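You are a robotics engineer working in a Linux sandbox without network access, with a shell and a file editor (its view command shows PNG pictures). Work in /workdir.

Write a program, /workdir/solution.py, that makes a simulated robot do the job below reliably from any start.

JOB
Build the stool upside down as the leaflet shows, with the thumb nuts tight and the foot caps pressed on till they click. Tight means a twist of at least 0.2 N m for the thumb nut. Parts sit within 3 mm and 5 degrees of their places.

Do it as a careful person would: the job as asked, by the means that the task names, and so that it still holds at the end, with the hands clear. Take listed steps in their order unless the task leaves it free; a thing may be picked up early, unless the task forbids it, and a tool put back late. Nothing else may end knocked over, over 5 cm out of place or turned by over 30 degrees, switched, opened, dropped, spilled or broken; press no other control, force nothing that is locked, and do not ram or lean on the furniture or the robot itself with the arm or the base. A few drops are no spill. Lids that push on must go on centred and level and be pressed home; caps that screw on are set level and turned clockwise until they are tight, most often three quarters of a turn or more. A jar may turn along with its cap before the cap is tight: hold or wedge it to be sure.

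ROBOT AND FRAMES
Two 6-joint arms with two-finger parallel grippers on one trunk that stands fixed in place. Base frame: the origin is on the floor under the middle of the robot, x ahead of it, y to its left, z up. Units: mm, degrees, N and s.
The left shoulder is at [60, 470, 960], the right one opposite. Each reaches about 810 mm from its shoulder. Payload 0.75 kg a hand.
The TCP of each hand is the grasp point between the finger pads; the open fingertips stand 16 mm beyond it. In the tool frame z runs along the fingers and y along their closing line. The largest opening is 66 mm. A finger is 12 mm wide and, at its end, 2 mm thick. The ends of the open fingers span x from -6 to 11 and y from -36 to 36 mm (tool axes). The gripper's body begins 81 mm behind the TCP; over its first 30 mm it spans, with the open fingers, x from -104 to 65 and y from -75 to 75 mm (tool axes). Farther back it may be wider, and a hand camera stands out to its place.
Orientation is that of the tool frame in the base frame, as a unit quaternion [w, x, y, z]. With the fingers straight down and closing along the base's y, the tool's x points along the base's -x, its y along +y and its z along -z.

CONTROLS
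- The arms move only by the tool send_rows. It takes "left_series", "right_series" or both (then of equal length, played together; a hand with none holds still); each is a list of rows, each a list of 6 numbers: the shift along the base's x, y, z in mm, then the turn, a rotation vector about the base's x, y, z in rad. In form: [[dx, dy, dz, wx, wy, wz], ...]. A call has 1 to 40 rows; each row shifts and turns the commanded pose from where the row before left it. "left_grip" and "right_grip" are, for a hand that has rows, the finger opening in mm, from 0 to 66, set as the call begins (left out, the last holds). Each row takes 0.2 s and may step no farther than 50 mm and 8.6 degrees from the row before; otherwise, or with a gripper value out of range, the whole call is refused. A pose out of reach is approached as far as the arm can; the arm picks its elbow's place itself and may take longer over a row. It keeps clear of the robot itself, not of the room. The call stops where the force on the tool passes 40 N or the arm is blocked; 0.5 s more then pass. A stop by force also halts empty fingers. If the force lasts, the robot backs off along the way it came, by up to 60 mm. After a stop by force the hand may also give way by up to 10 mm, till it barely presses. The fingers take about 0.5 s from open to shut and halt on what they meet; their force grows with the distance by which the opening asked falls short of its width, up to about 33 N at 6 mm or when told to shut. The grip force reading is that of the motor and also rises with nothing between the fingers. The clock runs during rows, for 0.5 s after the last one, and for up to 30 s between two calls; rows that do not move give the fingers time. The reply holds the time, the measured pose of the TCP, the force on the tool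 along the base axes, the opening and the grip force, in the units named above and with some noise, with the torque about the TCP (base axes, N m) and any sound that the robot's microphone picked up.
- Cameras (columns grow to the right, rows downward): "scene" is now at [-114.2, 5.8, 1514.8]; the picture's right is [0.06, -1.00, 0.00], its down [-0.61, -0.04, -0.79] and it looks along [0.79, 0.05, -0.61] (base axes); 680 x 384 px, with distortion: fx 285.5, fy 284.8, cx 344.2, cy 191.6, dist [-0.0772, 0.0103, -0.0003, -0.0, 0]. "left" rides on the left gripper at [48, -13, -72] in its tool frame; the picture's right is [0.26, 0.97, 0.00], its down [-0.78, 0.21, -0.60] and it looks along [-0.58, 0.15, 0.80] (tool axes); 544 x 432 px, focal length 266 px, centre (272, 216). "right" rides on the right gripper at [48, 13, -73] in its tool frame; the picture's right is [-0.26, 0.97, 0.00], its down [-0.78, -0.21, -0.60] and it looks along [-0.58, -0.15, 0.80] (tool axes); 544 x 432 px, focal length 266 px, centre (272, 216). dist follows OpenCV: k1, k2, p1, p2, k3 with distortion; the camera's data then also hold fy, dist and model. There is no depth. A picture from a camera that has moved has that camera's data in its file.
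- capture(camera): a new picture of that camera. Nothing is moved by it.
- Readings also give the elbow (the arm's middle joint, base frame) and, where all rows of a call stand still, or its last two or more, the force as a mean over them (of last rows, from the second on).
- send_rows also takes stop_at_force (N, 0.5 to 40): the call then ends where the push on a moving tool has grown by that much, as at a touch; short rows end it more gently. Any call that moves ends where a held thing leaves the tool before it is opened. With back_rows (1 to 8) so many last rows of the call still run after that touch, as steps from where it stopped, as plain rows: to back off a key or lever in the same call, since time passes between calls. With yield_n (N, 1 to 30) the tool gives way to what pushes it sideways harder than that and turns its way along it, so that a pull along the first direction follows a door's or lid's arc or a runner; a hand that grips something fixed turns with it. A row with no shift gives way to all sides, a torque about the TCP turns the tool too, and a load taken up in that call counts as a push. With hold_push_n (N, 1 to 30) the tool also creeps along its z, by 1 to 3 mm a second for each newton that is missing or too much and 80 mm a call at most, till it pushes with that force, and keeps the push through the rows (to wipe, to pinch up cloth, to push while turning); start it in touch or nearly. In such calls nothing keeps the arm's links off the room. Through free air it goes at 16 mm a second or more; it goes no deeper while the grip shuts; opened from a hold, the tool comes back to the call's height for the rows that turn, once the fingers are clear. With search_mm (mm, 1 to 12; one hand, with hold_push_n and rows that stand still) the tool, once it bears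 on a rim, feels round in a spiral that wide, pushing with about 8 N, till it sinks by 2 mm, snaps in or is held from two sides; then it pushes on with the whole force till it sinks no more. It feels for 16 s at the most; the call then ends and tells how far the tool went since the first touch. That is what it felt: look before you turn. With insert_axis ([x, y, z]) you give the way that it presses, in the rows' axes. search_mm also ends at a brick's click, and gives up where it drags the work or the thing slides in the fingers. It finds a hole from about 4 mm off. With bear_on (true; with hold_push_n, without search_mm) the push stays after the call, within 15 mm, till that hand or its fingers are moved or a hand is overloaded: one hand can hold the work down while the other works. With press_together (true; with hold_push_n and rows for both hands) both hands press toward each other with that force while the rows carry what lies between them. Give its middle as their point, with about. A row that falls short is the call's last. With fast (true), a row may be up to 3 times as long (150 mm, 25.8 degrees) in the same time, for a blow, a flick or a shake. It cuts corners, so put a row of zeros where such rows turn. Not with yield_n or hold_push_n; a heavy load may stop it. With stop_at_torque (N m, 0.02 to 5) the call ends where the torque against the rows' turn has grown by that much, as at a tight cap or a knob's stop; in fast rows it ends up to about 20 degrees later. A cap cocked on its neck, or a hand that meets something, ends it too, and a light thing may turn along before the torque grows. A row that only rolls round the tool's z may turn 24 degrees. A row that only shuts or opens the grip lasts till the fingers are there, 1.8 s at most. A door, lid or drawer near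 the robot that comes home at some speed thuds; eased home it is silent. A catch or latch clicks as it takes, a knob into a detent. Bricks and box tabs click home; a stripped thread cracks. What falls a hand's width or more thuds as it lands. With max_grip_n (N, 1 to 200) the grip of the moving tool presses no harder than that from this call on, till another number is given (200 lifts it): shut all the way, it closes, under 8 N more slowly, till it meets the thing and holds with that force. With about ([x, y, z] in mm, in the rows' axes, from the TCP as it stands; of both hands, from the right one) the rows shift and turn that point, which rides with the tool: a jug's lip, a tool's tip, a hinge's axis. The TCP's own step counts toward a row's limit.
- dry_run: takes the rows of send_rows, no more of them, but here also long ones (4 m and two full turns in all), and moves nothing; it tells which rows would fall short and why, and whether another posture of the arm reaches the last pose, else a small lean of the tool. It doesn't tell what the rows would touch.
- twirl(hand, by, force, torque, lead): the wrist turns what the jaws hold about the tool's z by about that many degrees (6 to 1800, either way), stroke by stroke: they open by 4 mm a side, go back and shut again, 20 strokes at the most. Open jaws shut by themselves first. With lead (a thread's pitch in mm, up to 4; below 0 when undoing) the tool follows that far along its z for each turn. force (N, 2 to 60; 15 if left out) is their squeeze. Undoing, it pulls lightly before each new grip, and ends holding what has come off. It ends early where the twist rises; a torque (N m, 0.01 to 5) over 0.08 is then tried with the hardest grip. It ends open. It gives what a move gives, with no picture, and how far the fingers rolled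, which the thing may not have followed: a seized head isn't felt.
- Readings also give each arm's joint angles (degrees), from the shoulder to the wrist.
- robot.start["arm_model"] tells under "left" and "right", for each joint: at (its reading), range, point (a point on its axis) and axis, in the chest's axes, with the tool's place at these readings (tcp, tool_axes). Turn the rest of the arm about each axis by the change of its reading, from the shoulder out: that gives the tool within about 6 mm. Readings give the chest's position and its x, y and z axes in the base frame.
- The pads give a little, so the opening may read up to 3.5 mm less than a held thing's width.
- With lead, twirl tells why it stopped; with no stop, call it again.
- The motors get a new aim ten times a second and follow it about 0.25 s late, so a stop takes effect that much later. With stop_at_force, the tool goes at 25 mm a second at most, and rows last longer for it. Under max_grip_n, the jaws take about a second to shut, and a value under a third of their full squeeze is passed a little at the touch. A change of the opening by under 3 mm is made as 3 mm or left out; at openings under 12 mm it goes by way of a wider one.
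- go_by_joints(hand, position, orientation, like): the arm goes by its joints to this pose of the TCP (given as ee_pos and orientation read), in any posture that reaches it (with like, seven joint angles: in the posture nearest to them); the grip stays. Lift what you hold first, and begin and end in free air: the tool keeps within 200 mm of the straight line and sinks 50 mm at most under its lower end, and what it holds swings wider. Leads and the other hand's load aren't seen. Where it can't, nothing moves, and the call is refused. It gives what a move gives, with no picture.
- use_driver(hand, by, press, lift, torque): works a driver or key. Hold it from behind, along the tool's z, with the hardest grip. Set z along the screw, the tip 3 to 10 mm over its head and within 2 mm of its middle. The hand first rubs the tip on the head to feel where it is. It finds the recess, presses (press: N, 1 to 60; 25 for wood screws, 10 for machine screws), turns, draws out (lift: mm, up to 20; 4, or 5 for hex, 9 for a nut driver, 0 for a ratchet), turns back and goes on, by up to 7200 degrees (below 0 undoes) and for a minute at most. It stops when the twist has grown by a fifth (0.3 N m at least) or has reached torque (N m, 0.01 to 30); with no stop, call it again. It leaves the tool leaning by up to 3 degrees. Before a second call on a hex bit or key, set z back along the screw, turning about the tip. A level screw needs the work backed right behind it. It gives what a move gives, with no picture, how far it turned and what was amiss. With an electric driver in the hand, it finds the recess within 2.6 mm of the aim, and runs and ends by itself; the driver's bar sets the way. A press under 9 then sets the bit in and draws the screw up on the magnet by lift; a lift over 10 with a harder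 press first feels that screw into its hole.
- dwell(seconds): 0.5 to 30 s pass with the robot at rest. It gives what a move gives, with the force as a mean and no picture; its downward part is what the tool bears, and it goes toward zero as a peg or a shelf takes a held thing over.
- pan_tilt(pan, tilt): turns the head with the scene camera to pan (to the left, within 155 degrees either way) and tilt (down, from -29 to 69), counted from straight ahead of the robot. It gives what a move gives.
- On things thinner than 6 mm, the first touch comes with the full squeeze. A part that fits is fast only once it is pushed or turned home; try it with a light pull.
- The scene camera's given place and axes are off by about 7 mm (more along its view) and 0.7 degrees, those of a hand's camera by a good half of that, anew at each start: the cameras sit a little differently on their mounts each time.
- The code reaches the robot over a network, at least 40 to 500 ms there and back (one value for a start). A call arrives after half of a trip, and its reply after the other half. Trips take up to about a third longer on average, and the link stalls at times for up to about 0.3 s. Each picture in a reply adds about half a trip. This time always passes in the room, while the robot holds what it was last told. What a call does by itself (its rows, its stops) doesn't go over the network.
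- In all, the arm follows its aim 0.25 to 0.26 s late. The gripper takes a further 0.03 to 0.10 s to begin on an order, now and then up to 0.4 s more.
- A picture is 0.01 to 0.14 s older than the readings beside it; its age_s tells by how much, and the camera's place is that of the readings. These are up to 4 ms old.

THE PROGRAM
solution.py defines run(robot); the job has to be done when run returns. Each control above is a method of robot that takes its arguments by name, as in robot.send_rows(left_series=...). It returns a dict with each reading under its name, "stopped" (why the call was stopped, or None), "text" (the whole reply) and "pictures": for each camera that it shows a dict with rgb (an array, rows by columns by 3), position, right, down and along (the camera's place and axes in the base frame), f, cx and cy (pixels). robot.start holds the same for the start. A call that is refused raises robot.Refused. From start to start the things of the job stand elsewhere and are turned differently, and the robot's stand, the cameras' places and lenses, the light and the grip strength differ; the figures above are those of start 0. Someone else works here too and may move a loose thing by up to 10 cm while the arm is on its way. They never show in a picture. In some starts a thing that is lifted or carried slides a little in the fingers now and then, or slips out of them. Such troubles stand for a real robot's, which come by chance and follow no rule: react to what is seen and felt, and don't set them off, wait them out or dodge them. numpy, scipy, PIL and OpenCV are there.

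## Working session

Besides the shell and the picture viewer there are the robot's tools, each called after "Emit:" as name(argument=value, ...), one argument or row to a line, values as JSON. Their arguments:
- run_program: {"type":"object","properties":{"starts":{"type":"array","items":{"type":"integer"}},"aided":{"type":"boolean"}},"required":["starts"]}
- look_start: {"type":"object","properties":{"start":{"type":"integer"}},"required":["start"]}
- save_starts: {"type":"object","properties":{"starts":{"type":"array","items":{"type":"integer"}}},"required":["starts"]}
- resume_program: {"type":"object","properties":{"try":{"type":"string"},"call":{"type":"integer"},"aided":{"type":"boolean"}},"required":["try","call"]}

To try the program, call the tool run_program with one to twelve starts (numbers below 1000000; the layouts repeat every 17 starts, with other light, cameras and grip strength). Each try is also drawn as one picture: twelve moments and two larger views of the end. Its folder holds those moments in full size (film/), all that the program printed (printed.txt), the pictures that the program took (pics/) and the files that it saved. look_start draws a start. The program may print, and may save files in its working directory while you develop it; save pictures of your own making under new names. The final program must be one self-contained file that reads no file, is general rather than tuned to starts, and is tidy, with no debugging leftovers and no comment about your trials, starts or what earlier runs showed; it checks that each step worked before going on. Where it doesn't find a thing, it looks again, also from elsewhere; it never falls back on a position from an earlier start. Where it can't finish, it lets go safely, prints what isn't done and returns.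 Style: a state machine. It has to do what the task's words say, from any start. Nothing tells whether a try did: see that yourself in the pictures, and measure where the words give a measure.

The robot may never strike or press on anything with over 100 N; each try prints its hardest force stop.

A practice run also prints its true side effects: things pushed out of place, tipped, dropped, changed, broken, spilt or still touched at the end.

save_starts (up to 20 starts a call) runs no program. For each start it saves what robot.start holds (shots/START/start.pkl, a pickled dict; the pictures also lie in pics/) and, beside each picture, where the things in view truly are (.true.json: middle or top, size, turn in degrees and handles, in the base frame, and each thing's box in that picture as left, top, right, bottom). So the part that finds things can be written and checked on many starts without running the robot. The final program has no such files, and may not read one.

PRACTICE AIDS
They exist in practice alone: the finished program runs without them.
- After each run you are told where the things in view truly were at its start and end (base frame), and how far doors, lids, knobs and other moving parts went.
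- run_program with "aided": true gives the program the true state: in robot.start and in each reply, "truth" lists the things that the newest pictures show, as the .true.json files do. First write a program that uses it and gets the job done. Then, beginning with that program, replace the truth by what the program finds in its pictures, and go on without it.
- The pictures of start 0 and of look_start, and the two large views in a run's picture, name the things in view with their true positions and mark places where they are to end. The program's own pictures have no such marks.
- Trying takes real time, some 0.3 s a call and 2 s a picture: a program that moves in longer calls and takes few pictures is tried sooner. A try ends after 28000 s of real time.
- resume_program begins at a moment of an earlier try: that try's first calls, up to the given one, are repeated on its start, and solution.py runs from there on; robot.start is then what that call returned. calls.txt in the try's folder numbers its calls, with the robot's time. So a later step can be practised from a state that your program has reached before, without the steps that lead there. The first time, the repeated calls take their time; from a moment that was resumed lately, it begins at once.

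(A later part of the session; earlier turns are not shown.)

```bash
cd /workdir; cat src/e_parts.py src/f_find.py src/f_belief.py
```

```text
# ---------------------------------------------------------------- the parts

SEAT_HALF, SEAT_TOP, STUD_TOP, STUD_AT, POST_AT = 150.0, 22.0, 42.0, 70.0, 125.0
POST_TOP, PLATE_TOP, STRAP_TOP, WASHER_TOP, NUT_TOP, CAP_TOP, CAP_DEPTH = 178.0, 3.0, 5.0, 2.0, 17.0, 24.0, 18.0
REST_TOP, PEG_TOP, PEGS = 14.0, 18.0, (-75, -25, 25, 75)
PLATE_HOLE = np.array([55.0, 55.0, 0.0])
CORNERS = np.array([(-1, -1), (1, -1), (1, 1), (-1, 1)])


class Kind:
    """A kind of thing: its shape, the boxes that it fills, points inside and outside by which it is spotted,
    and the ways it can come to lie after a fall (leans, each with the span of its headings)."""

    def __init__(self, name, period, boxes, shape=(), paint=None, inside=(), outside=(), leans=()):
        self.name, self.period, self.shape, self.paint = name, period, shape, paint
        self.boxes = np.array(boxes, float).reshape(-1, 3, 2)
        self.inside, self.outside = (np.vstack(p) if p else None for p in (inside, outside))
        self.corners = np.vstack([grid(*box) for box in self.boxes])
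        self.middle = (self.corners.min(0) + self.corners.max(0)) / 2
        self.radius = np.linalg.norm((self.corners - self.middle)[:, :2], axis=1).max()
        self.stances = [about(2, yaw) @ about(1, lean) for lean, span in leans for yaw in range(0, span, 15)]
        self.least_support = 0.2 if paint == "black" else 0.3


def seat_kind():
    levels = [(2, 0), (0, 2), (0, SEAT_TOP - 2), (2, SEAT_TOP)]
    shape = [Solid([(rounded_square(SEAT_HALF - inset, 12 - inset), z) for inset, z in levels], "wood")]
    boxes = [(-SEAT_HALF, SEAT_HALF, -SEAT_HALF, SEAT_HALF, 0, SEAT_TOP)]
    for x, y in CORNERS * STUD_AT:
        shape.append(turned([(3, SEAT_TOP), (3, STUD_TOP - 0.8), (2.2, STUD_TOP)], "steel", (x, y), 16))
        boxes.append((x - 3, x + 3, y - 3, y + 3, SEAT_TOP, STUD_TOP))
    for corner, place in itertools.product(CORNERS, ((125, 49), (49, 125))):
        shape.append(turned([(2, SEAT_TOP), (2, 29), (0.8, 31)], "steel", corner * place, 8))
    return Kind("seat", 90, boxes, shape, "wood", [along(rounded_square(142, 12), SEAT_TOP, 40), along(circle(50), SEAT_TOP, 8)],
                [along(rounded_square(165, 20), 11, 40)])


def leg_kind():
    plate = np.array([[8, 8], [82, 8], [82, 66], [66, 82], [8, 82]], float)
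    shape = [prism(rounded_square(8, 1.2, 2), 0, POST_TOP, "gold"),
             prism(oblong(8, 88, -7.8, 7.8), 0, 15.8, "gold"), prism(oblong(-7.8, 7.8, 8, 88), 0, 15.8, "gold"),
             prism(plate, 0, PLATE_TOP, "gold"), Hole(circle(3.4, PLATE_HOLE[:2]), PLATE_TOP, "gold"),
             Hole(circle(2.3, (76, 0)), 16, "gold"), Hole(circle(2.3, (0, 76)), 16, "gold")]
    boxes = [(-8, 8, -8, 8, 0, POST_TOP), (8, 88, -8, 8, 0, 16), (-8, 8, 8, 88, 0, 16), (8, 82, 8, 82, 0, PLATE_TOP)]
    inside = [grid([0], [0], range(30, 171, 10)), along(oblong(0, 73, 0, 73), 6, 20), along(circle(18, (38, 38)), 6, 4)]
    outside = [along(oblong(-22, 98, -22, 98), 6, 28), grid((-15, 15), (-15, 15), (90, 130, 170))]
    return Kind("leg", 360, boxes, shape, "gold", inside, outside)


SEAT, LEG = seat_kind(), leg_kind()
STRAP = Kind("strap", 180, (-85, 85, -12, 12, 0, STRAP_TOP),
             [prism(oblong(-85, 85, -12, 12), 0, STRAP_TOP, "black", False),
              *(Hole(circle(4.4, (x, 0)), STRAP_TOP, "black") for x in (-STUD_AT, STUD_AT))],
             "black", [along(oblong(-80, 80, -7, 7), 4, 30)], [along(oblong(-93, 93, -20, 20), 4, 40)])
WASHER = Kind("washer", 0, (-9, 9, -9, 9, 0, WASHER_TOP),
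              [turned([(10, 0), (10, WASHER_TOP)], "steel"), Hole(circle(3.5), WASHER_TOP, "steel"), Hole(circle(3.5), 0, "steel", -1)],
              "steel", [along(circle(7), 2, 12)], [along(circle(14), 2, 16)], ((0, 1), (20, 360), (55, 360), (90, 180)))
NUT = Kind("nut", 0, (-12, 12, -12, 12, 0, NUT_TOP),
           [turned([(12, 5), (12.9, 6), (12.9, NUT_TOP - 1), (12, NUT_TOP)], "black"), turned([(7.5, 0), (7.5, 5)], "black"),
            Hole(circle(3.45), NUT_TOP, "black"), Hole(circle(3.45), 0, "black", -1)],
           "black", [along(circle(9), 12, 12), along(circle(4), 12, 4)], [along(circle(23), 12, 20)],
           ((0, 1), (15, 360), (42, 360), (90, 360), (135, 360), (165, 360), (180, 1)))
CAP = Kind("cap", 90, (-11, 11, -11, 11, 0, CAP_TOP),
           [Solid([(oblong(-half, half, -half, half), z) for half, z in ((11, 0), (11, CAP_TOP - 2), (9.5, CAP_TOP))], "black", True),
            Hole(oblong(-8.5, 8.5, -8.5, 8.5), 0, "black", -1)],
           "black", [NUT.inside], [NUT.outside], ((0, 90), (90, 360), (180, 90)))
RACK = Kind("washer board", 180, [(-100, 100, -18, 18, 0, 6), *((x - 4, x + 4, -4, 4, 0, 21) for x in PEGS)],
            [prism(oblong(-100, 100, -18, 18), 0, 6, "wood", False)],
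            "wood", [along(oblong(-95, 95, -12, 12), 6, 30)], [along(oblong(-110, 110, -28, 28), 6, 40)])
REST = Kind("strap rest", 180, [(x - 7, x + 7, -30, 30, 0, REST_TOP) for x in (-46, 46)])
LEAFLET = Kind("leaflet", 360, [(15 * k, 130 - 15 * k, -212, 212, 100 * k, 100 * k + 100) for k in range(3)], (), "steel",
               [grid([3], np.linspace(-200, 200, 21), [8]), grid([10], (-204, -198, 198, 204), [30])],
               [grid([-12], np.linspace(-200, 200, 21), [0]), grid([10], (-232, -222, 222, 232), [30])])


# ---------------------------------------------------------------- spotting things in a picture

def tint(picture, paint, points):
    """From 1 where the picture shows this paint at these points to -1 where it shows another; 0 where it can't tell."""
    pixels = picture.project(points)
    shade = read_at(picture.paint[paint], pixels) * (read_at(picture.claimed, pixels) == 0)
    return np.clip(3 * shade - 1, -1, 1) * picture.shows(pixels)


def claim(picture, things):
    """Sets aside the pixels that these things account for."""
    picture.claimed[:] = 0
    for thing in things:
        for box in thing.kind.boxes:
            picture.cover(picture.claimed, thing.place(grid(*box)), 1)


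def likeness(picture, kind, pose):
    """How well the colours in the picture suit a thing at this pose, up to 1."""
    return (tint(picture, kind.paint, pose(kind.inside)).mean(-1) - tint(picture, kind.paint, pose(kind.outside)).mean(-1)) / 2


def contrast(picture, kind, near, poses, reach):
    """For each of many poses near one, how well the colour changes across the thing's outline, within so many pixels."""
    total = np.zeros(poses.t.shape[:-1])
    for paint, points, normals in Edges(picture, kind.shape, near, 2, step=5.0).rims:
        pixels = picture.project(poses(points))
        inner, outer = (read_at(picture.shade(paint, reach / 2.5), pixels + side * reach * normals / 2) for side in (-1, 1))
        total += np.sum((inner - outer) * picture.shows(pixels), -1)
    return total


def hunt(picture, things, moves, low, high):
    """Of the moves made from numbers between these bounds, the one after which the things' outlines suit the picture best."""
    dice, found = np.random.default_rng(0), Pose()
    tries = dice.uniform(low, high, (3000, len(low)))
    for reach in (9, 6, 4, 2.5):
        moved = moves(tries)
        best = np.argsort(-sum(contrast(picture, t.kind, found * t.place, moved * t.place, reach) for t in things))[:int(8 * reach)]
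        found = moved[best[0]]
        tries = np.clip(dice.normal(tries[dice.choice(best, 1500)], reach * np.subtract(high, low) / 200), low, high)
    return found


def shine(picture, kind, pose):
    """How much lighter than its surroundings a thing at this pose is, as a logarithm."""
    inside, outside = (np.median(read_at(picture.grey, picture.project(pose(points)))) for points in (kind.inside, kind.outside))
    return math.log(inside / outside)


def spot(picture, kind, area, level, least):
    """Likely poses of upright things of this kind in an area (x0, x1, y0, y1) at this height, the likeliest first."""
    probes = np.vstack([kind.inside, kind.outside])
    weights = np.r_[np.full(len(kind.inside), 0.5 / len(kind.inside)), np.full(len(kind.outside), -0.5 / len(kind.outside))]
    radius = np.linalg.norm(probes[:, :2], axis=1).max()
    step = float(np.clip(radius / 30, 2.5, 5))
    pad = int(radius / step) + 1
    xs, ys = (np.arange(low - pad * step, high + pad * step, step) for low, high in np.reshape(area, (2, 2)))
    floor = np.stack(np.meshgrid(xs, ys, [level], indexing="ij"), -1)[:, :, 0]
    layers = {z: tint(picture, kind.paint, floor + z * Z).astype(np.float32) for z in np.unique(probes[:, 2])}
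    rows, columns = len(xs) - 2 * pad, len(ys) - 2 * pad
    yaws = np.arange(0, kind.period, math.degrees(2 * step / radius)) if radius > 40 else np.zeros(1)
    best, best_yaw = np.full((2, rows, columns), -1, np.float32)
    for yaw in yaws:
        places = np.round(probes @ about(2, yaw).T[:, :2] / step).astype(int) + pad
        total = np.zeros((rows, columns), np.float32)
        for (i, j), z, weight in zip(places, probes[:, 2], weights.tolist()):
            total += weight * layers[z][i:i + rows, j:j + columns]
        best_yaw[total > best] = yaw
        best = np.maximum(best, total)
    found = []
    apart = 1.4 * np.min(np.ptp(kind.corners, axis=0)[:2]) / 2 + 4
    for i, j in sorted(np.argwhere((best == ndimage.maximum_filter(best, 5)) & (best > least)), key=lambda k: -best[tuple(k)]):
        pose = Pose.flat(*floor[i + pad, j + pad], best_yaw[i, j])
        if all(np.linalg.norm(pose.t - other.t) > apart for other in found):
            found.append(pose)
    return found


def fit_alone(picture, kind, pose, sigmas, screens=()):
    """Fits one shape to a picture whose camera is known. Returns its pose, its support, and how close the fit is."""
    start = pose
    prior = np.diag(1 / np.square(np.maximum(sigmas, 1e-6)))
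    for reach in (5, 3, 2, 2):
        edges = Edges(picture, kind.shape, pose, reach, screens, 2.0)
        if edges.expected < 12 or len(edges.points) < 5:
            return pose, 0.0, 0.0
        for scale in (0.5, 0.3):
            normal, pull = edges.equations(picture, pose, reach * scale)
            pose = pose.nudged(-np.linalg.solve(normal + prior, pull + prior @ pose.minus(start)))
    closeness = np.sum(np.sqrt(edges.weight) * np.exp(-(edges.misfit(picture, pose) / 0.6) ** 2)) / edges.expected
    return pose, edges.support(picture, pose), closeness


def hole_depth(picture, pose):
    """How much darker the middle of a nut's top is than the face around it."""
    ring, middle = (read_at(picture.paint["dark"], picture.project(pose(along(circle(r), NUT_TOP, 12)))) for r in (8, 1.2))
    return np.percentile(middle, 70) - np.percentile(ring, 75)


def coarse_turn(picture, things, reach):
    """The turn of the camera, of so many degrees at most, after which the colours suit these things best; and if they do."""
    best = np.zeros(3)
    for step in (reach / 5, reach / 20):
        turns = best + np.radians(step) * grid(*[range(-5, 6)] * 3)
        moved = Pose(turn(turns).swapaxes(-1, -2), picture.pose.t) * Pose(None, -picture.pose.t)
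        score = sum(likeness(picture, t.kind, moved * t.place) * len(t.kind.inside) for t in things)
        best = turns[np.argmax(score - 150 * np.sum(turns ** 2, 1))]
    return best, score.max() > 30


def table_outline(picture):
    """The corners of the green table top."""
    green = ((picture.paint["green"] > 0.5) & ~picture.bluish & (picture.grey > 0.3 * picture.level)).astype(np.uint8)
    _, labels, stats, _ = cv2.connectedComponentsWithStats(cv2.morphologyEx(green, cv2.MORPH_OPEN, np.ones((5, 5))))
    areas = stats[1:, cv2.CC_STAT_AREA]
    pixels = np.argwhere(np.isin(labels, 1 + np.flatnonzero(areas > 0.3 * areas.max())))[:, ::-1]
    hull = cv2.convexHull(pixels.astype(np.int32))[:, 0]
    return picture.on_level(hull, TABLE_Z)[:, :2].astype(np.float32)


def grain(picture, seat):
    """Above zero where the wood's grain runs along the seat's x, below where it runs along its y."""
    marks = np.arange(-120.0, 121, 3)
    pixels = picture.project(seat(grid(marks, marks, [SEAT_TOP]))).reshape(len(marks), -1, 2)
    shade = cv2.GaussianBlur(read_at(picture.paint["dark"], pixels), (0, 0), 0.8)
    shown = ndimage.binary_erosion(picture.shows(pixels), iterations=3)
    if shown.sum() < 1000:
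        return 0.0
    along_x, along_y = (np.median(abs(slope[shown])) for slope in np.gradient(shade))
    return np.log(along_y / along_x) * shown.mean()


# ---------------------------------------------------------------- what is known, and how well

def spread(shift, tilt, yaw=None):
    """Standard deviations of a pose, from mm along its three axes and degrees."""
    return np.r_[np.broadcast_to(shift, 3), np.radians([tilt, tilt, tilt if yaw is None else yaw])]


def carried(pose_r, lever):
    """Maps a shift and turn in the given axes to the shift and turn of a point at the end of the lever."""
    rates = np.zeros((6, 6))
    rates[:3, :3] = rates[3:, 3:] = pose_r
    rates[:3, 3:] = np.cross(pose_r.T, lever).T
    return rates


class Belief:
    """A Kalman filter over the errors of the arms and the poses of the things."""

    def __init__(self):
        self.cov = np.zeros((0, 0))
        self.members = []

    def add(self, member, sigmas):
        count = len(self.cov)
        member.block = np.arange(count, count + len(sigmas))
        self.cov = np.pad(self.cov, (0, len(sigmas)))
        self.members.append(member)
        self.fade(member.block, sigmas)

    def fade(self, block, sigmas, kept=0.0):
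        """Forgets all but a share of what was learnt about these entries."""
        self.cov[block] *= kept
        self.cov[:, block] *= kept
        self.cov[block, block] += (1 - kept ** 2) * np.square(sigmas)

    def loosen(self, thing, sigmas, pivot=None, kept=1.0):
        """Allows for the thing having shifted and turned about a point, both in the frame of what bears it."""
        lever = carried(np.eye(3), np.zeros(3) if pivot is None else thing.pose.t - pivot)
        self.fade(thing.block, 0, kept)
        self.cov[np.ix_(thing.block, thing.block)] += lever @ np.diag(np.square(sigmas)) @ lever.T

    def hand_over(self, thing, bearer, pose, sigmas, pivot=None):
        thing.bearer, thing.pose = bearer, pose
        self.loosen(thing, sigmas, pivot, 0.0)

    def correct(self, change):
        for member in self.members:
            member.correct(change[member.block])

    def observe(self, rates, miss, sigmas):
        """Learns that what changes at these rates is off by so much."""
        lead = self.cov @ rates.T
        gain = np.linalg.solve(rates @ lead + np.diag(np.square(sigmas)), lead.T).T
        self.cov -= gain @ lead.T
        self.correct(gain @ miss)

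    def between(self, thing, camera):
        """How the thing moves in the camera's view with each entry."""
        origin = thing.place.t
        return thing.rates(origin, len(self.cov)) - camera.rates(origin, len(self.cov))

    def blur(self, thing, camera, picture, cov):
        """By how many pixels the thing may be off in the picture."""
        rates = self.between(thing, camera)
        place, local = thing.place, rates @ cov @ rates.T
        points = place(np.vstack([part.starts[::max(len(part.starts) // 6, 1)] for part in thing.shape[:4]]))
        points = points[picture.shows(picture.project(points), -150)]
        worst = 0.0
        for point in points:
            lever = carried(np.eye(3), point - place.t)[:3]
            worst = max(worst, np.sqrt(np.trace(lever @ local @ lever.T) / 2) / max(np.linalg.norm(point - picture.pose.t), 60))
        return worst * picture.f

    def fit(self, picture, camera, things, screens):
        """Fits the things to the picture and learns from those that it bears out. Returns their support."""
        support = {}
        while things:
            total, cov, found = self._converge(picture, camera, things, screens)
            support.update({t: e.support(picture, t.place) for t, e in found.items() if e.expected >= 12})
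            doubted = [t for t in things if t in support and support[t] < t.kind.least_support]
            if not doubted:
                self.cov = (cov + cov.T) / 2
                break
            self.correct(-total)
            picture.pose = camera.place
            things = [t for t in things if t not in doubted]
        return support

    def _converge(self, picture, camera, things, screens):
        total, cov = np.zeros(len(self.cov)), self.cov
        widest = {t: 26.0 for t in things}
        for stage in range(7):
            reach = {t: float(np.clip(round(2.5 * self.blur(t, camera, picture, cov) + 1.5), 2 + (stage == 0), widest[t])) for t in things}
            if stage:
                reach = {t: max(reach[t], round(0.35 * widest[t])) for t in things}
            widest = {t: max(2.0, round(0.7 * reach[t])) for t in things}
            found = {}
            for t in things:
                others = [(s.shape, s.place) for s in screens if s is not t]
                found[t] = Edges(picture, t.shape, t.place, reach[t], others)
            used = [t for t in things if found[t].expected >= 12 and len(found[t].points) >= 5]
            if not used:
                break
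            for step in range(3):
                rates = np.vstack([self.between(t, camera) for t in used])
                scales = [reach[t] * (0.4, 0.28, 0.22)[step] for t in used]
                normals, pulls = zip(*(found[t].equations(picture, t.place, s) for t, s in zip(used, scales)))
                normal, lead = linalg.block_diag(*normals), self.cov @ rates.T
                gain = np.linalg.solve(np.eye(len(rates)) + rates @ lead @ normal, lead.T).T
                change = gain @ (normal @ rates @ total - np.concatenate(pulls))
                self.correct(change - total)
                total, picture.pose = change, camera.place
            cov = self.cov - gain @ normal @ lead.T
            if max(reach.values()) <= 2:
                break
        return total, cov, found


class Thing:
    """Something with a pose relative to what bears it: the table, the seat or a hand."""

    def __init__(self, pose, bearer=None, kind=None):
        self.kind, self.pose, self.bearer = kind, pose, bearer
        self.loose, self.clarity = True, 0.0

    @property
    def shape(self):
        return self.kind.shape

    @property
    def place(self):
        return self.bearer.place * self.pose if self.bearer else self.pose

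    def correct(self, change):
        self.pose = self.pose.nudged(change)

    def rates(self, point, size):
        rates = self.bearer.rates(point, size) if self.bearer else np.zeros((6, size))
        rates[:, self.block] += carried(self.bearer.place.r if self.bearer else np.eye(3), point - self.place.t)
        return rates
```

```bash
cd /workdir; cat src/l_job.py
```

```text
# ---------------------------------------------------------------- the job

SURVEY_VIEWS = [(290, 440, 1020, -15, 0), (430, 470, 1000, 15, 0), (420, 240, 1000, -30, 10), (290, 130, 1020, -15, 0)]
HOLD, AXIS = Pose(None, GRIP), Pose(None, GRIP * (0.5, 0, 1))
TIGHT, NUT_TRAVEL = 0.3, 6.0
SEATED = spread((0.5, 0.5, 0.1), 0.03, 0.3)
MOST_UPSETS, MOST_MOVES, MOST_PULLS, MOST_TRIES, MOST_STROKES = 30, 70, 12, 5, 70


class State(enum.Enum):
    SURVEY, CHOOSE, SEARCH, DRAW_SEAT, PICK, SET_DOWN, FIT, CHECK, TIGHTEN, PRESS, REGROUP, DONE, GIVE_UP = range(13)


class Slot:
    """A place on the stool that wants a part."""

    def __init__(self, kind, x, y, z, yaw=0.0):
        self.kind, self.pose = kind, Pose.flat(x, y, z, yaw)
        self.thing, self.fast = None, kind not in (NUT, CAP)

    def holds(self, thing, seat):
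        """Whether the thing sits here as it should; a nut or a cap may still have some way to go."""
        off = (seat.place * self.pose).inv * thing.place
        aside, most_lean = (4.5, 7) if self.kind is CAP else (2.6, {WASHER: 6, NUT: 7}.get(self.kind, 2))
        return (thing.kind is self.kind and np.linalg.norm(off.t[:2]) < aside and off.lean < most_lean
                and -2.5 < off.t[2] < {NUT: NUT_TRAVEL + 2, CAP: 12}.get(self.kind, 1.8)
                and (not self.kind.period or abs(wrap(off.yaw, self.kind.period)) < (8 if self.kind is CAP else 2.5)))

    def seated(self, pose):
        """The pose of a part that is seen at this pose and lies flat here; a leg has no play."""
        return self.pose if self.kind is LEG else Pose.flat(*pose.t[:2], self.pose.t[2], pose.yaw)


def stool_slots(grain):
    """The leaflet's steps in their order. The straps run along the wood's grain."""
    strap, washer, nut = np.cumsum([SEAT_TOP + PLATE_TOP, STRAP_TOP, WASHER_TOP])
    return [*(Slot(LEG, *corner * POST_AT, SEAT_TOP, 90 * k) for k, corner in enumerate(CORNERS)),
            *(Slot(STRAP, 0, at, strap) if grain > 0 else Slot(STRAP, at, 0, strap, 90) for at in (-STUD_AT, STUD_AT)),
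            *(Slot(WASHER, *corner * STUD_AT, washer) for corner in CORNERS),
            *(Slot(NUT, *corner * STUD_AT, nut) for corner in CORNERS),
            *(Slot(CAP, *corner * POST_AT, SEAT_TOP + POST_TOP - CAP_DEPTH) for corner in CORNERS)]


class Joint:
    """A held part and its place on the seat or on a leg, both measured at the mouth of the part's hole."""

    def __init__(self, move, world):
        self.thing, self.mouth = move.thing, Pose(None, PLATE_HOLE * (move.thing.kind is LEG))
        self.base, self.local = world.seat, move.slot.pose * Pose(about(2, move.turn))
        if move.thing.kind is CAP:
            self.base = min(world.of(LEG), key=lambda leg: np.linalg.norm((leg.place.t - move.goal.t)[:2]))
            self.local = Pose.flat(0, 0, POST_TOP - CAP_DEPTH, 90 * round((move.goal.yaw - self.base.place.yaw) / 90))
            world.belief.loosen(self.base, spread((0.3, 0.3, 0.1), 0.03))

    @property
    def place(self):
        return self.base.place * self.local

    @property
    def frame(self):
        return self.thing.pose * self.mouth

    @property
    def miss(self):
        return (self.thing.place * self.mouth).t - self.goal(0).t

    @property
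    def lean(self):
        return (self.place.inv * self.thing.place).lean

    def goal(self, height):
        return (self.place * self.mouth).shifted(height * Z)

    def tool(self, height):
        return self.goal(height) * self.frame.inv


def clearance(thing, level):
    return thing.place(thing.kind.corners)[:, 2].min() - level


class Job:
    """The state machine: each state does one thing, checks it and names the next state."""

    def __init__(self, robot):
        self.cell = Cell(robot)
        self.world, self.belief, self.arms = self.cell.world, self.cell.belief, self.cell.arms
        self.planner = self.move = self.slot = self.last_seen = None
        self.slots = []
        self.upsets = self.moves = self.pulls = 0
        self.state = State.SURVEY

    def run(self):
        while self.state not in (State.DONE, State.GIVE_UP):
            save_state(self, self.state.name)  #DBG
            try:
                self.state = getattr(self, self.state.name.lower())()
            except (Upset, self.cell.robot.Refused) as upset:
                dbg("UPSET", self.state.name, repr(upset))  #DBG
                self.upsets += 1
                self.planner and self.planner.shun(self.move, self.state is State.PICK)
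                self.state = State.REGROUP if self.upsets < MOST_UPSETS + 5 else State.GIVE_UP
        self.finish()

    # states

    def survey(self):
        cell = self.cell
        for arm in self.arms:
            arm.find_mount(Picture(cell.robot.start["pictures"][arm.name]))
            cell.aim_anew(arm, arm.q + (0, -2, 0, 0, 2, 0))
        for arm in self.arms:
            cell.park(arm)
        cell.overlook()
        for arm, (x, y, z, yaw, tilt) in itertools.product(self.arms, SURVEY_VIEWS):
            cell.travel(arm, Pose(about(2, yaw * arm.side) @ about(1, -tilt) @ DOWN, (x, y * arm.side, z)))
            cell.look(arm, 620)
        if self.world.seat is None:
            raise Upset("the seat is not in sight")
        self.planner, self.slots = Planner(self.world, self.arms, cell.robot.start), stool_slots(self.world.grain)
        return State.CHOOSE

    def choose(self):
        world, self.move = self.world, None
        for slot, thing in itertools.product(self.slots, world.things):
            if slot.thing is None and thing.loose and slot.holds(thing, world.seat):
                slot.thing, thing.loose = thing, False
                if slot.fast:
                    self.belief.hand_over(thing, world.seat, slot.seated(world.seat.place.inv * thing.place), SEATED)
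        if self.moves > MOST_MOVES or self.upsets > MOST_UPSETS:
            return State.GIVE_UP
        self.slot = next((slot for slot in self.slots if slot.thing and not slot.fast), None)
        if self.slot:
            return State.TIGHTEN if self.slot.kind is NUT else State.PRESS
        kind = next((slot.kind for slot in self.slots if slot.thing is None), None)
        if kind is None:
            return State.DONE
        if {kind, LEG} & set(world.short_of()):
            return State.SEARCH
        if self.pulls < MOST_PULLS and not any(slot.thing for slot in self.slots) and self.planner.stud_reach(np.zeros(3)) > NUT_REACH:
            return State.DRAW_SEAT
        things, slots = [t for t in world.of(kind) if t.loose], [s for s in self.slots if s.kind is kind and s.thing is None]
        self.move = self.planner.next_move(things, slots)
        return State.PICK

    def search(self):
        """Looks where the missing thing was last seen, at dark spots in the head's picture, then all over the table."""
        cell, world = self.cell, self.world
        wanted = {LEG, next(slot.kind for slot in self.slots if slot.thing is None)}
        for arm in self.arms:
            cell.park(arm)
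        picture = cell.overlook()
        claim(picture, [t for t in world.things if t.kind is not SEAT])
        hints = [p.t for p in spot(picture, NUT, WORK_AREA, TABLE_Z, 0.5) if world.inside_table(p.t) > 8][:6]
        near = world.seat.place.t if self.last_seen is None else self.last_seen
        sweep = sorted((p for p in grid(range(290, 900, 130), range(-650, 651, 130), [TABLE_Z]) if world.inside_table(p) > 0),
                       key=lambda p: np.linalg.norm(p - near))
        eyes = []
        for point in [near * (1, 1, 0) + TABLE_Z * Z + (0, 0, SEAT_TOP), *hints, *sweep]:
            if not wanted & set(world.short_of()):
                return State.CHOOSE
            self._look_at(point, eyes)
        return State.GIVE_UP if wanted & set(world.short_of()) else State.CHOOSE

    def draw_seat(self):
        """Draws the seat nearer by a stud, a little at a time and by the stud that keeps it from turning."""
        cell, seat, planner = self.cell, self.world.seat, self.planner
        shift, in_the_way = planner.seat_shift()
        dbg("  seat at", seat.place.t, "%.1f" % seat.place.yaw, "reach %.0f" % planner.stud_reach(np.zeros(3)), "shift", shift, [t.kind.name for t in in_the_way])  #DBG
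        if in_the_way:
            self.move = planner.to_spot(in_the_way[0], keep_out=lambda p, room: planner.swept_gap(p[None], 1.2 * shift) < room + 25)
            return State.PICK
        if not shift.any():
            self.pulls = MOST_PULLS
            return State.CHOOSE
        self.pulls += 1
        levers = STUDS @ seat.place.r.T
        turned = wrap(seat.place.yaw, 90)
        leading = np.argsort(-levers @ shift)[:2]
        stud = STUDS[min(leading, key=lambda k: np.cross(levers[k], shift)[2] * turned)]
        self.move = planner.pinch(stud)
        arm, handling = self.move.arm, HANDLING[SEAT]
        self._close_in(self.move)
        if abs(arm.width - handling.width) > 2.5:
            raise Upset("missed the stud")
        before = arm.place
        pull = unit(shift) * (1.25 * min(np.linalg.norm(shift), 22 + 5 * abs(turned), 42) + 5)
        cell.line(arm, before.shifted(pull), 6, free=False)
        cell.aim_anew(arm)
        moved = (arm.place(GRIP) - before(GRIP)) * (1, 1, 0)
        spin = np.cross(seat.place.r @ stud, moved)[2] / 22000
        seat.pose = seat.pose.nudged(np.r_[moved - np.cross(spin * Z, seat.place.r @ stud), 0, 0, spin])
        self.belief.loosen(seat, spread((2, 2, 0), 0, 3), seat.pose(stud))
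        self._withdraw(arm, handling)
        cell.look(arm)
        return State.CHOOSE

    def pick(self):
        cell, move = self.cell, self.move
        if move.cost > WORST_COST:
            return State.GIVE_UP
        arm, thing, handling = move.arm, move.thing, HANDLING[move.thing.kind]
        dbg("PICK", thing.kind.name, thing.place.t, arm.name, "cost %.1f" % move.cost, "tilt %.0f" % (180 - move.grasp.lean), "to", move.goal.t, "slot" if move.slot else "spot")  #DBG
        self.moves += 1
        self.last_seen = thing.place(thing.kind.middle)
        self._close_in(move)
        if abs(arm.width - handling.width) > 2.5:
            self.belief.loosen(thing, spread((3, 3, 0.5), 0, 5))
            raise Upset("missed the " + thing.kind.name)
        pose = arm.place.inv * thing.place
        pose = pose.shifted(-Y * pose(move.grasp(GRIP) * (thing.kind is LEG, thing.kind is LEG, 1))[1])
        self.belief.hand_over(thing, arm, pose, spread((1, 0.3, 1), 1.5), GRIP)
        thing.loose, arm.held = False, thing
        arm.load, arm.load_at = handling.weight, pose(handling.centre)
        if move.slides:
            cell.slide(arm, move.goal.shifted(Z))
        else:
            cell.line(arm, arm.place.shifted((handling.entry + 22) * Z), 10)
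            self._look_at_held(arm)
        return State.FIT if move.slot else State.SET_DOWN

    def set_down(self):
        cell, move = self.cell, self.move
        arm, thing = move.arm, move.thing
        if np.linalg.norm((thing.place.t - move.goal.t)[:2]) > 25 and not move.slides:
            cell.travel(arm, move.goal.shifted(28 * Z) * thing.pose.inv)
        cell.look(arm)
        goal = Pose.flat(*thing.place.t[:2], move.goal.t[2], thing.place.yaw)
        with contextlib.suppress(Upset):
            if clearance(thing, goal.t[2]) > 8:
                cell.line(arm, goal.shifted(6 * Z) * thing.pose.inv, 8)
            if clearance(thing, goal.t[2]) > 1.5:
                cell.lower(arm, thing.pose, goal, 2.5 * (thing.kind is not LEG))
        self._let_go(arm)
        self.world.lay(thing, Pose.flat(*thing.place.t[:2], goal.t[2], thing.place.yaw), spread((3, 3, 0.2), 0.1, 3))
        thing.loose = True
        self._withdraw(arm, HANDLING[thing.kind])
        cell.look(arm)
        return State.CHOOSE

    def fit(self):
        """Brings the held part over its stud or post, and tries till it goes on."""
        cell, move, seat = self.cell, self.move, self.world.seat
        arm, thing, entry = move.arm, move.thing, HANDLING[move.thing.kind].entry
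        joint = Joint(move, self.world)
        self.belief.loosen(seat, spread((0.7, 0.7, 0), 0, 0.2))
        above = joint.tool(entry + 26)
        if arm.pinned(arm.joints_for(above, None)):
            above = above.shifted(8 * unit((arm.shoulder - above.t) * (1, 1, 0)))
        cell.travel(arm, above)
        for _ in range(MOST_TRIES):
            self._hover(joint)
            if self._put_on(joint):
                break
            cell.aim_anew(arm)
            cell.line(arm, arm.place.shifted((entry + 12 - joint.miss[2]) * Z), 8, free=False)
        else:
            raise Upset("the %s does not go on" % thing.kind.name)
        self._let_go(arm)
        self.belief.hand_over(thing, seat, seat.place.inv * joint.place.shifted(NUT_TRAVEL * Z * (thing.kind is NUT)),
                              spread((0.8, 0.8, 2.5), 1.5))
        self._withdraw(arm, HANDLING[thing.kind])
        return State.CHECK

    def check(self):
        move, seat = self.move, self.world.seat
        thing, eyes = move.thing, [move.arm.camera.place.t]
        if thing.kind is CAP and move.slot.fast:
            move.slot.thing = thing
            self.belief.loosen(thing, SEATED, kept=0.0)
            self.cell.look(move.arm)
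            return State.CHOOSE
        support = self.cell.look(move.arm).get(thing, 0)
        dbg("CHECK", thing.kind.name, "%.2f" % support, D(thing.place.minus(move.goal)))  #DBG
        while (support < 0.45 or not move.slot.holds(thing, seat)) and len(eyes) < 3:
            self.belief.loosen(thing, spread((1, 1, 3), 2))
            support = self._look_at(thing.place(thing.kind.middle * (1, 1, 0)), eyes).get(thing, 0)
            dbg("CHECK again", thing.kind.name, "%.2f" % support, D(thing.place.minus(move.goal)))  #DBG
        if support < 0.35:
            self.last_seen = thing.place.t
            self.world.forget(thing)
        thing.loose = True
        if not (support >= 0.35 and move.slot.holds(thing, seat)):
            raise Upset("the %s does not sit right" % thing.kind.name)
        return State.CHOOSE

    def tighten(self):
        """Turns the nut clockwise, stroke by stroke, till it is down and bears the twist."""
        cell, slot, seat = self.cell, self.slot, self.world.seat
        nut, handling = slot.thing, HANDLING[NUT]
        arm, middle, angle = self.planner.strokes(nut)

        def height():
            return (seat.place.inv * nut.place).t[2] - slot.pose.t[2]

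        def goal(r, back=0):
            return Pose(r, (seat.place * slot.pose)((0, 0, np.clip(height(), 0, NUT_TRAVEL) + 10)) - back * r[:, 2])

        cell.travel(arm, goal(middle.r, 45) * AXIS.inv, handling.opening)
        cell.look(arm)
        cell.line(arm, goal(middle.r) * AXIS.inv, 10)
        first, stalls = arm.aim[5] - angle / 2, 0
        for stroke in range(MOST_STROKES):
            self._roll(arm, first - arm.aim[5], handling.opening)
            if stroke % 4 == 0 or stalls:
                self.belief.loosen(nut, spread((0.1, 0.1, 0.7), 0.2))
                cell.look(arm, 250)
            miss = goal(middle.r).t - (arm.place * AXIS).t
            if stroke == 0 or np.any(abs(miss @ arm.place.r) > (2.2, 2.8, 1.8)):
                cell.settle(arm, AXIS, goal(arm.place.r), spread(1.2, 3), 3)
                cell.aim_anew(arm)
            turned, twist = self._roll(arm, angle, 0, stop_at_torque=0.25)
            if turned < angle - 8:
                twist = self._roll(arm, 2.5, 0)[1]
            dbg("STROKE", stroke, "turned %.0f twist %.2f width %.1f" % (turned, twist, arm.width), "height %.1f" % height(), "miss", miss @ arm.place.r)  #DBG
            if abs(arm.width - handling.width) > 3.5:
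                raise Upset("lost hold of the nut")
            nut.pose = nut.pose.shifted(-np.clip(height(), 0, turned / 360) * Z)
            stalls = stalls + 1 if twist > TIGHT else 0
            if stalls > 2 or stalls and height() < 1.0:
                break
        if not stalls or height() > 2.5:
            raise Upset("the nut does not come tight")
        slot.fast = True
        cell.aim_anew(arm)
        self._withdraw(arm, handling)
        return State.CHOOSE

    def press(self):
        """Presses a cap that has not clicked from above, with the shut fingers."""
        cell, slot, seat = self.cell, self.slot, self.world.seat
        cap, tips = slot.thing, Pose(None, GRIP + 2.3 * Z)
        self.move = self.planner.pinch(seat.place.inv(cap.place((0, 0, CAP_TOP + 12))))
        arm = self.move.arm

        def goal(height):
            return Pose(seat.place.r @ self.move.grasp.r, cap.place((0, 0, CAP_TOP)) + height * Z)

        cell.travel(arm, goal(40) * tips.inv, 0)
        cell.look(arm)
        cell.line(arm, goal(8) * tips.inv, 10)
        cell.look(arm)
        cell.settle(arm, tips, goal(5), spread(1.5, 3, 10))
        cell.lower(arm, tips, goal(0), 2.5)
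        clicked = self._press_home(arm, tips.t)
        cell.aim_anew(arm)
        self._rise(arm, 45)
        self.belief.loosen(cap, spread((0.3, 0.3, 3), 2))
        cell.look(arm)
        slot.fast = clicked or (seat.place.inv * cap.place).t[2] < slot.pose.t[2] + 1
        if not slot.fast:
            raise Upset("the cap does not click")
        return State.CHOOSE

    def regroup(self):
        """After an upset: puts down what is held, or takes the empty hand out of the way."""
        cell = self.cell
        for arm in self.arms:
            thing = arm.held
            if thing and abs(arm.width - HANDLING[thing.kind].width) < 4:
                cell.look(arm)
                self.move = self.planner.put_away(arm)
                low = clearance(thing, self.world.table.place.t[2]) < STUD_TOP + 5
                if low and np.linalg.norm((self.move.goal.t - thing.place.t)[:2]) > 25:
                    self._rise(arm, HANDLING[thing.kind].entry + 10)
                return State.SET_DOWN
            if thing:
                self.last_seen = thing.place(thing.kind.middle)
                self.world.forget(thing)
                arm.held, arm.load = None, 0.0
            if not arm.parked:
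                cell.aim_anew(arm)
                cell.grip(arm, max(arm.width + 12, 32) if arm.width < 30 else arm.width)
                self._rise(arm, 45)
                cell.look(arm)
        return State.CHOOSE if self.planner else State.SURVEY

    def finish(self):
        for arm in self.arms:
            with contextlib.suppress(Upset, self.cell.robot.Refused):
                if arm.held:
                    self._leave_below(arm)
                self.cell.park(arm)
        undone = [slot.kind.name for slot in self.slots if not (slot.thing and slot.fast)] if self.slots else ["everything"]
        print("The stool is built." if not undone else "Not done: " + ", ".join(undone) + ".")

    # parts of states

    def _rise(self, arm, height):
        for shift in (height * Z, -height * arm.place.r[:, 2]):
            with contextlib.suppress(Upset):
                return self.cell.line(arm, arm.place.shifted(shift), 10, free=False)

    def _leave_below(self, arm):
        """Lowers what the arm holds till it rests on something, and lets go."""
        thing = arm.held
        with contextlib.suppress(Upset):
            for _ in range(3):
                self.cell.lower(arm, thing.pose, thing.place.shifted(-clearance(thing, self.world.table.place.t[2]) * Z), 1.5)
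        self._let_go(arm)
        self.world.lay(thing, thing.place, ASKEW)
        self._withdraw(arm, HANDLING[thing.kind])

    def _look_at(self, point, eyes):
        view = self.planner.view(point, eyes)
        if view.cost > 20:
            eyes.append(point)
            return {}
        self.cell.travel(view.arm, view.goal, 66)
        eyes.append(view.arm.camera.place.t)
        return self.cell.look(view.arm, 480)

    def _close_in(self, move):
        """Brings the open fingers round the thing, looking on the way, and shuts them."""
        cell, arm, thing, kind, handling = self.cell, move.arm, move.thing, move.thing.kind, HANDLING[move.thing.kind]
        planned, flat = thing.place, kind is WASHER and self.world.lies_flat(thing)
        grasp, frame = move.grasp, HOLD
        if flat:
            frame = Pose(None, GRIP + (np.clip(-12 * grasp.r[2, 0], -3.5, 3.5), 0, 2.3))
            grasp = Pose(grasp.r) * frame.inv

        def tool(back):
            return thing.place * grasp * Pose(None, -back * Z)

        cell.travel(arm, tool(handling.standoff), handling.opening)
        self.belief.loosen(thing, spread((1.5, 1.5, 0.1), 0, 1.5 if kind.period else 0))
        for back in (0.4 * handling.standoff, 4 if flat else 0):
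            support = cell.look(arm).get(thing, 0)
            off = thing.place.minus(planned)
            if thing not in self.world.things or thing.kind is not kind or np.linalg.norm(off[:3]) > 14 or abs(off[5]) > 0.25:
                self.move = None
                raise Upset("the %s is not where it was" % kind.name)
            if support < kind.least_support:
                self.belief.loosen(thing, spread((4, 4, 0.5), 0, 5))
                raise Upset("the %s is not seen clearly" % kind.name)
            cell.line(arm, tool(back), 12)
        cell.look(arm)
        across = 0.7 if kind is WASHER else 1.0
        cell.settle(arm, frame, tool(3 if flat else 0) * frame, spread((across, across, 1.5 if flat else across), 1.5, 1 if kind.period else 5))
        if flat:
            cell.lower(arm, frame, tool(0) * frame, 2.0)
        cell.grip(arm, 0)
        dbg("  gripped", kind.name, arm.width, arm.squeeze, D((arm.place * frame).minus(tool(0) * frame)))  #DBG

    def _hover(self, joint):
        """Lines the held part up just over its stud or post."""
        arm, kind, entry = self.move.arm, joint.thing.kind, HANDLING[joint.thing.kind].entry
        self._look_at_held(arm)
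        self.cell.line(arm, joint.tool(entry + 7), 8)
        self._look_at_held(arm)
        tolerance = spread((2, 2, 3), 2 if kind in (WASHER, NUT) else 0.8, 0.6 if kind.period else 9)
        self.cell.settle(arm, joint.frame, joint.goal(entry + 6), tolerance, 3)
        if self._look_at_held(arm) < kind.least_support:
            raise Upset("the %s is not seen clearly in the hand" % kind.name)

    def _put_on(self, joint):
        """Feels the part onto its stud or post and takes it down. Tells whether it got there."""
        cell, arm, kind, handling = self.cell, self.move.arm, joint.thing.kind, HANDLING[joint.thing.kind]
        entered = cell.feel_in(arm, joint.frame, joint.goal(handling.entry - 0.5))
        cell.heard = ""
        if kind is CAP or kind is NUT and not entered:
            entered = cell.search_in(arm, 20 if kind is CAP else 6)
        if cell.heard_click():
            self.move.slot.fast = True
            return True
        if not entered:
            return False
        self._look_at_held(arm)
        dbg("  entered", joint.miss, "%.1f" % joint.lean)  #DBG
        if joint.miss[2] > handling.entry - 1.5 or np.linalg.norm(joint.miss[:2]) > 3.5:
            return False
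        if kind is CAP:
            self.move.slot.fast = joint.miss[2] < 10 and self._press_home(arm, joint.thing.pose((0, 0, CAP_TOP / 2)))
            return joint.miss[2] < 10
        rest, press = {LEG: (0, 4), STRAP: (0, 2.5), WASHER: (3.5, 0), NUT: (NUT_TRAVEL, 0)}[kind]
        with contextlib.suppress(Upset):
            cell.lower(arm, joint.frame, joint.goal(rest), press)
        if kind in (WASHER, NUT):
            return True
        self._look_at_held(arm)
        dbg("  down", joint.miss, "%.1f" % joint.lean)  #DBG
        return joint.miss[2] < 4.5 and joint.lean < 4

    def _look_at_held(self, arm):
        """Makes sure that the thing is still well held. Returns its support in the picture."""
        thing, handling = arm.held, HANDLING[arm.held.kind]
        if abs(arm.width - handling.width) > 4:
            raise Upset("dropped the " + thing.kind.name)
        support = self.cell.look(arm).get(thing, 1.0)
        slip = self.move.grasp * thing.pose
        if np.linalg.norm(slip.inv(self.move.grasp(GRIP)) - self.move.grasp(GRIP)) > handling.most_slip or slip.lean > 14:
            raise Upset("the %s has slipped in the fingers" % thing.kind.name)
        return support

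    def _let_go(self, arm):
        thing, arm.held, arm.load = arm.held, None, 0.0
        self.cell.aim_anew(arm)
        self.cell.grip(arm, HANDLING[thing.kind].opening)

    def _withdraw(self, arm, handling):
        if arm.width < handling.opening - 3:
            self.cell.grip(arm, handling.opening)
        self.cell.line(arm, arm.place * Pose(None, -handling.standoff * Z), 14)

    def _press_home(self, arm, point):
        """Presses ever harder till the cap clicks. Tells whether it did."""
        self.cell.heard = ""
        for force in (12, 18, 24, 30):
            self.cell.push(arm, point, force)
            dbg("  pushed", force, arm.force, arm.place(point), self.cell.heard)  #DBG
            if self.cell.heard_click():
                return True
        return False

    def _roll(self, arm, angle, grip, **options):
        """Sets the fingers, then rolls the hand. Returns how far it rolled and the twist against it at the end."""
        axis, count, before = Links(arm.shoulder, arm.aim).tool.r[:, 2], int(abs(angle) / 22) + 1, arm.q[5]
        arm.aim = arm.aim + (0, 0, 0, 0, 0, angle)
        reply = self.cell.play(arm, [[0.0] * 6] * 3 + [[0, 0, 0, *(axis * math.radians(angle / count)).tolist()]] * count, grip, **options)
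        return arm.q[5] - before, -np.dot(reply[arm.name + "_wrist_torque"], axis)


def run(robot):
    robot = Tap(robot)  #DBG
    if RESUME: return resume(robot)  #DBG
    Job(robot).run()
```

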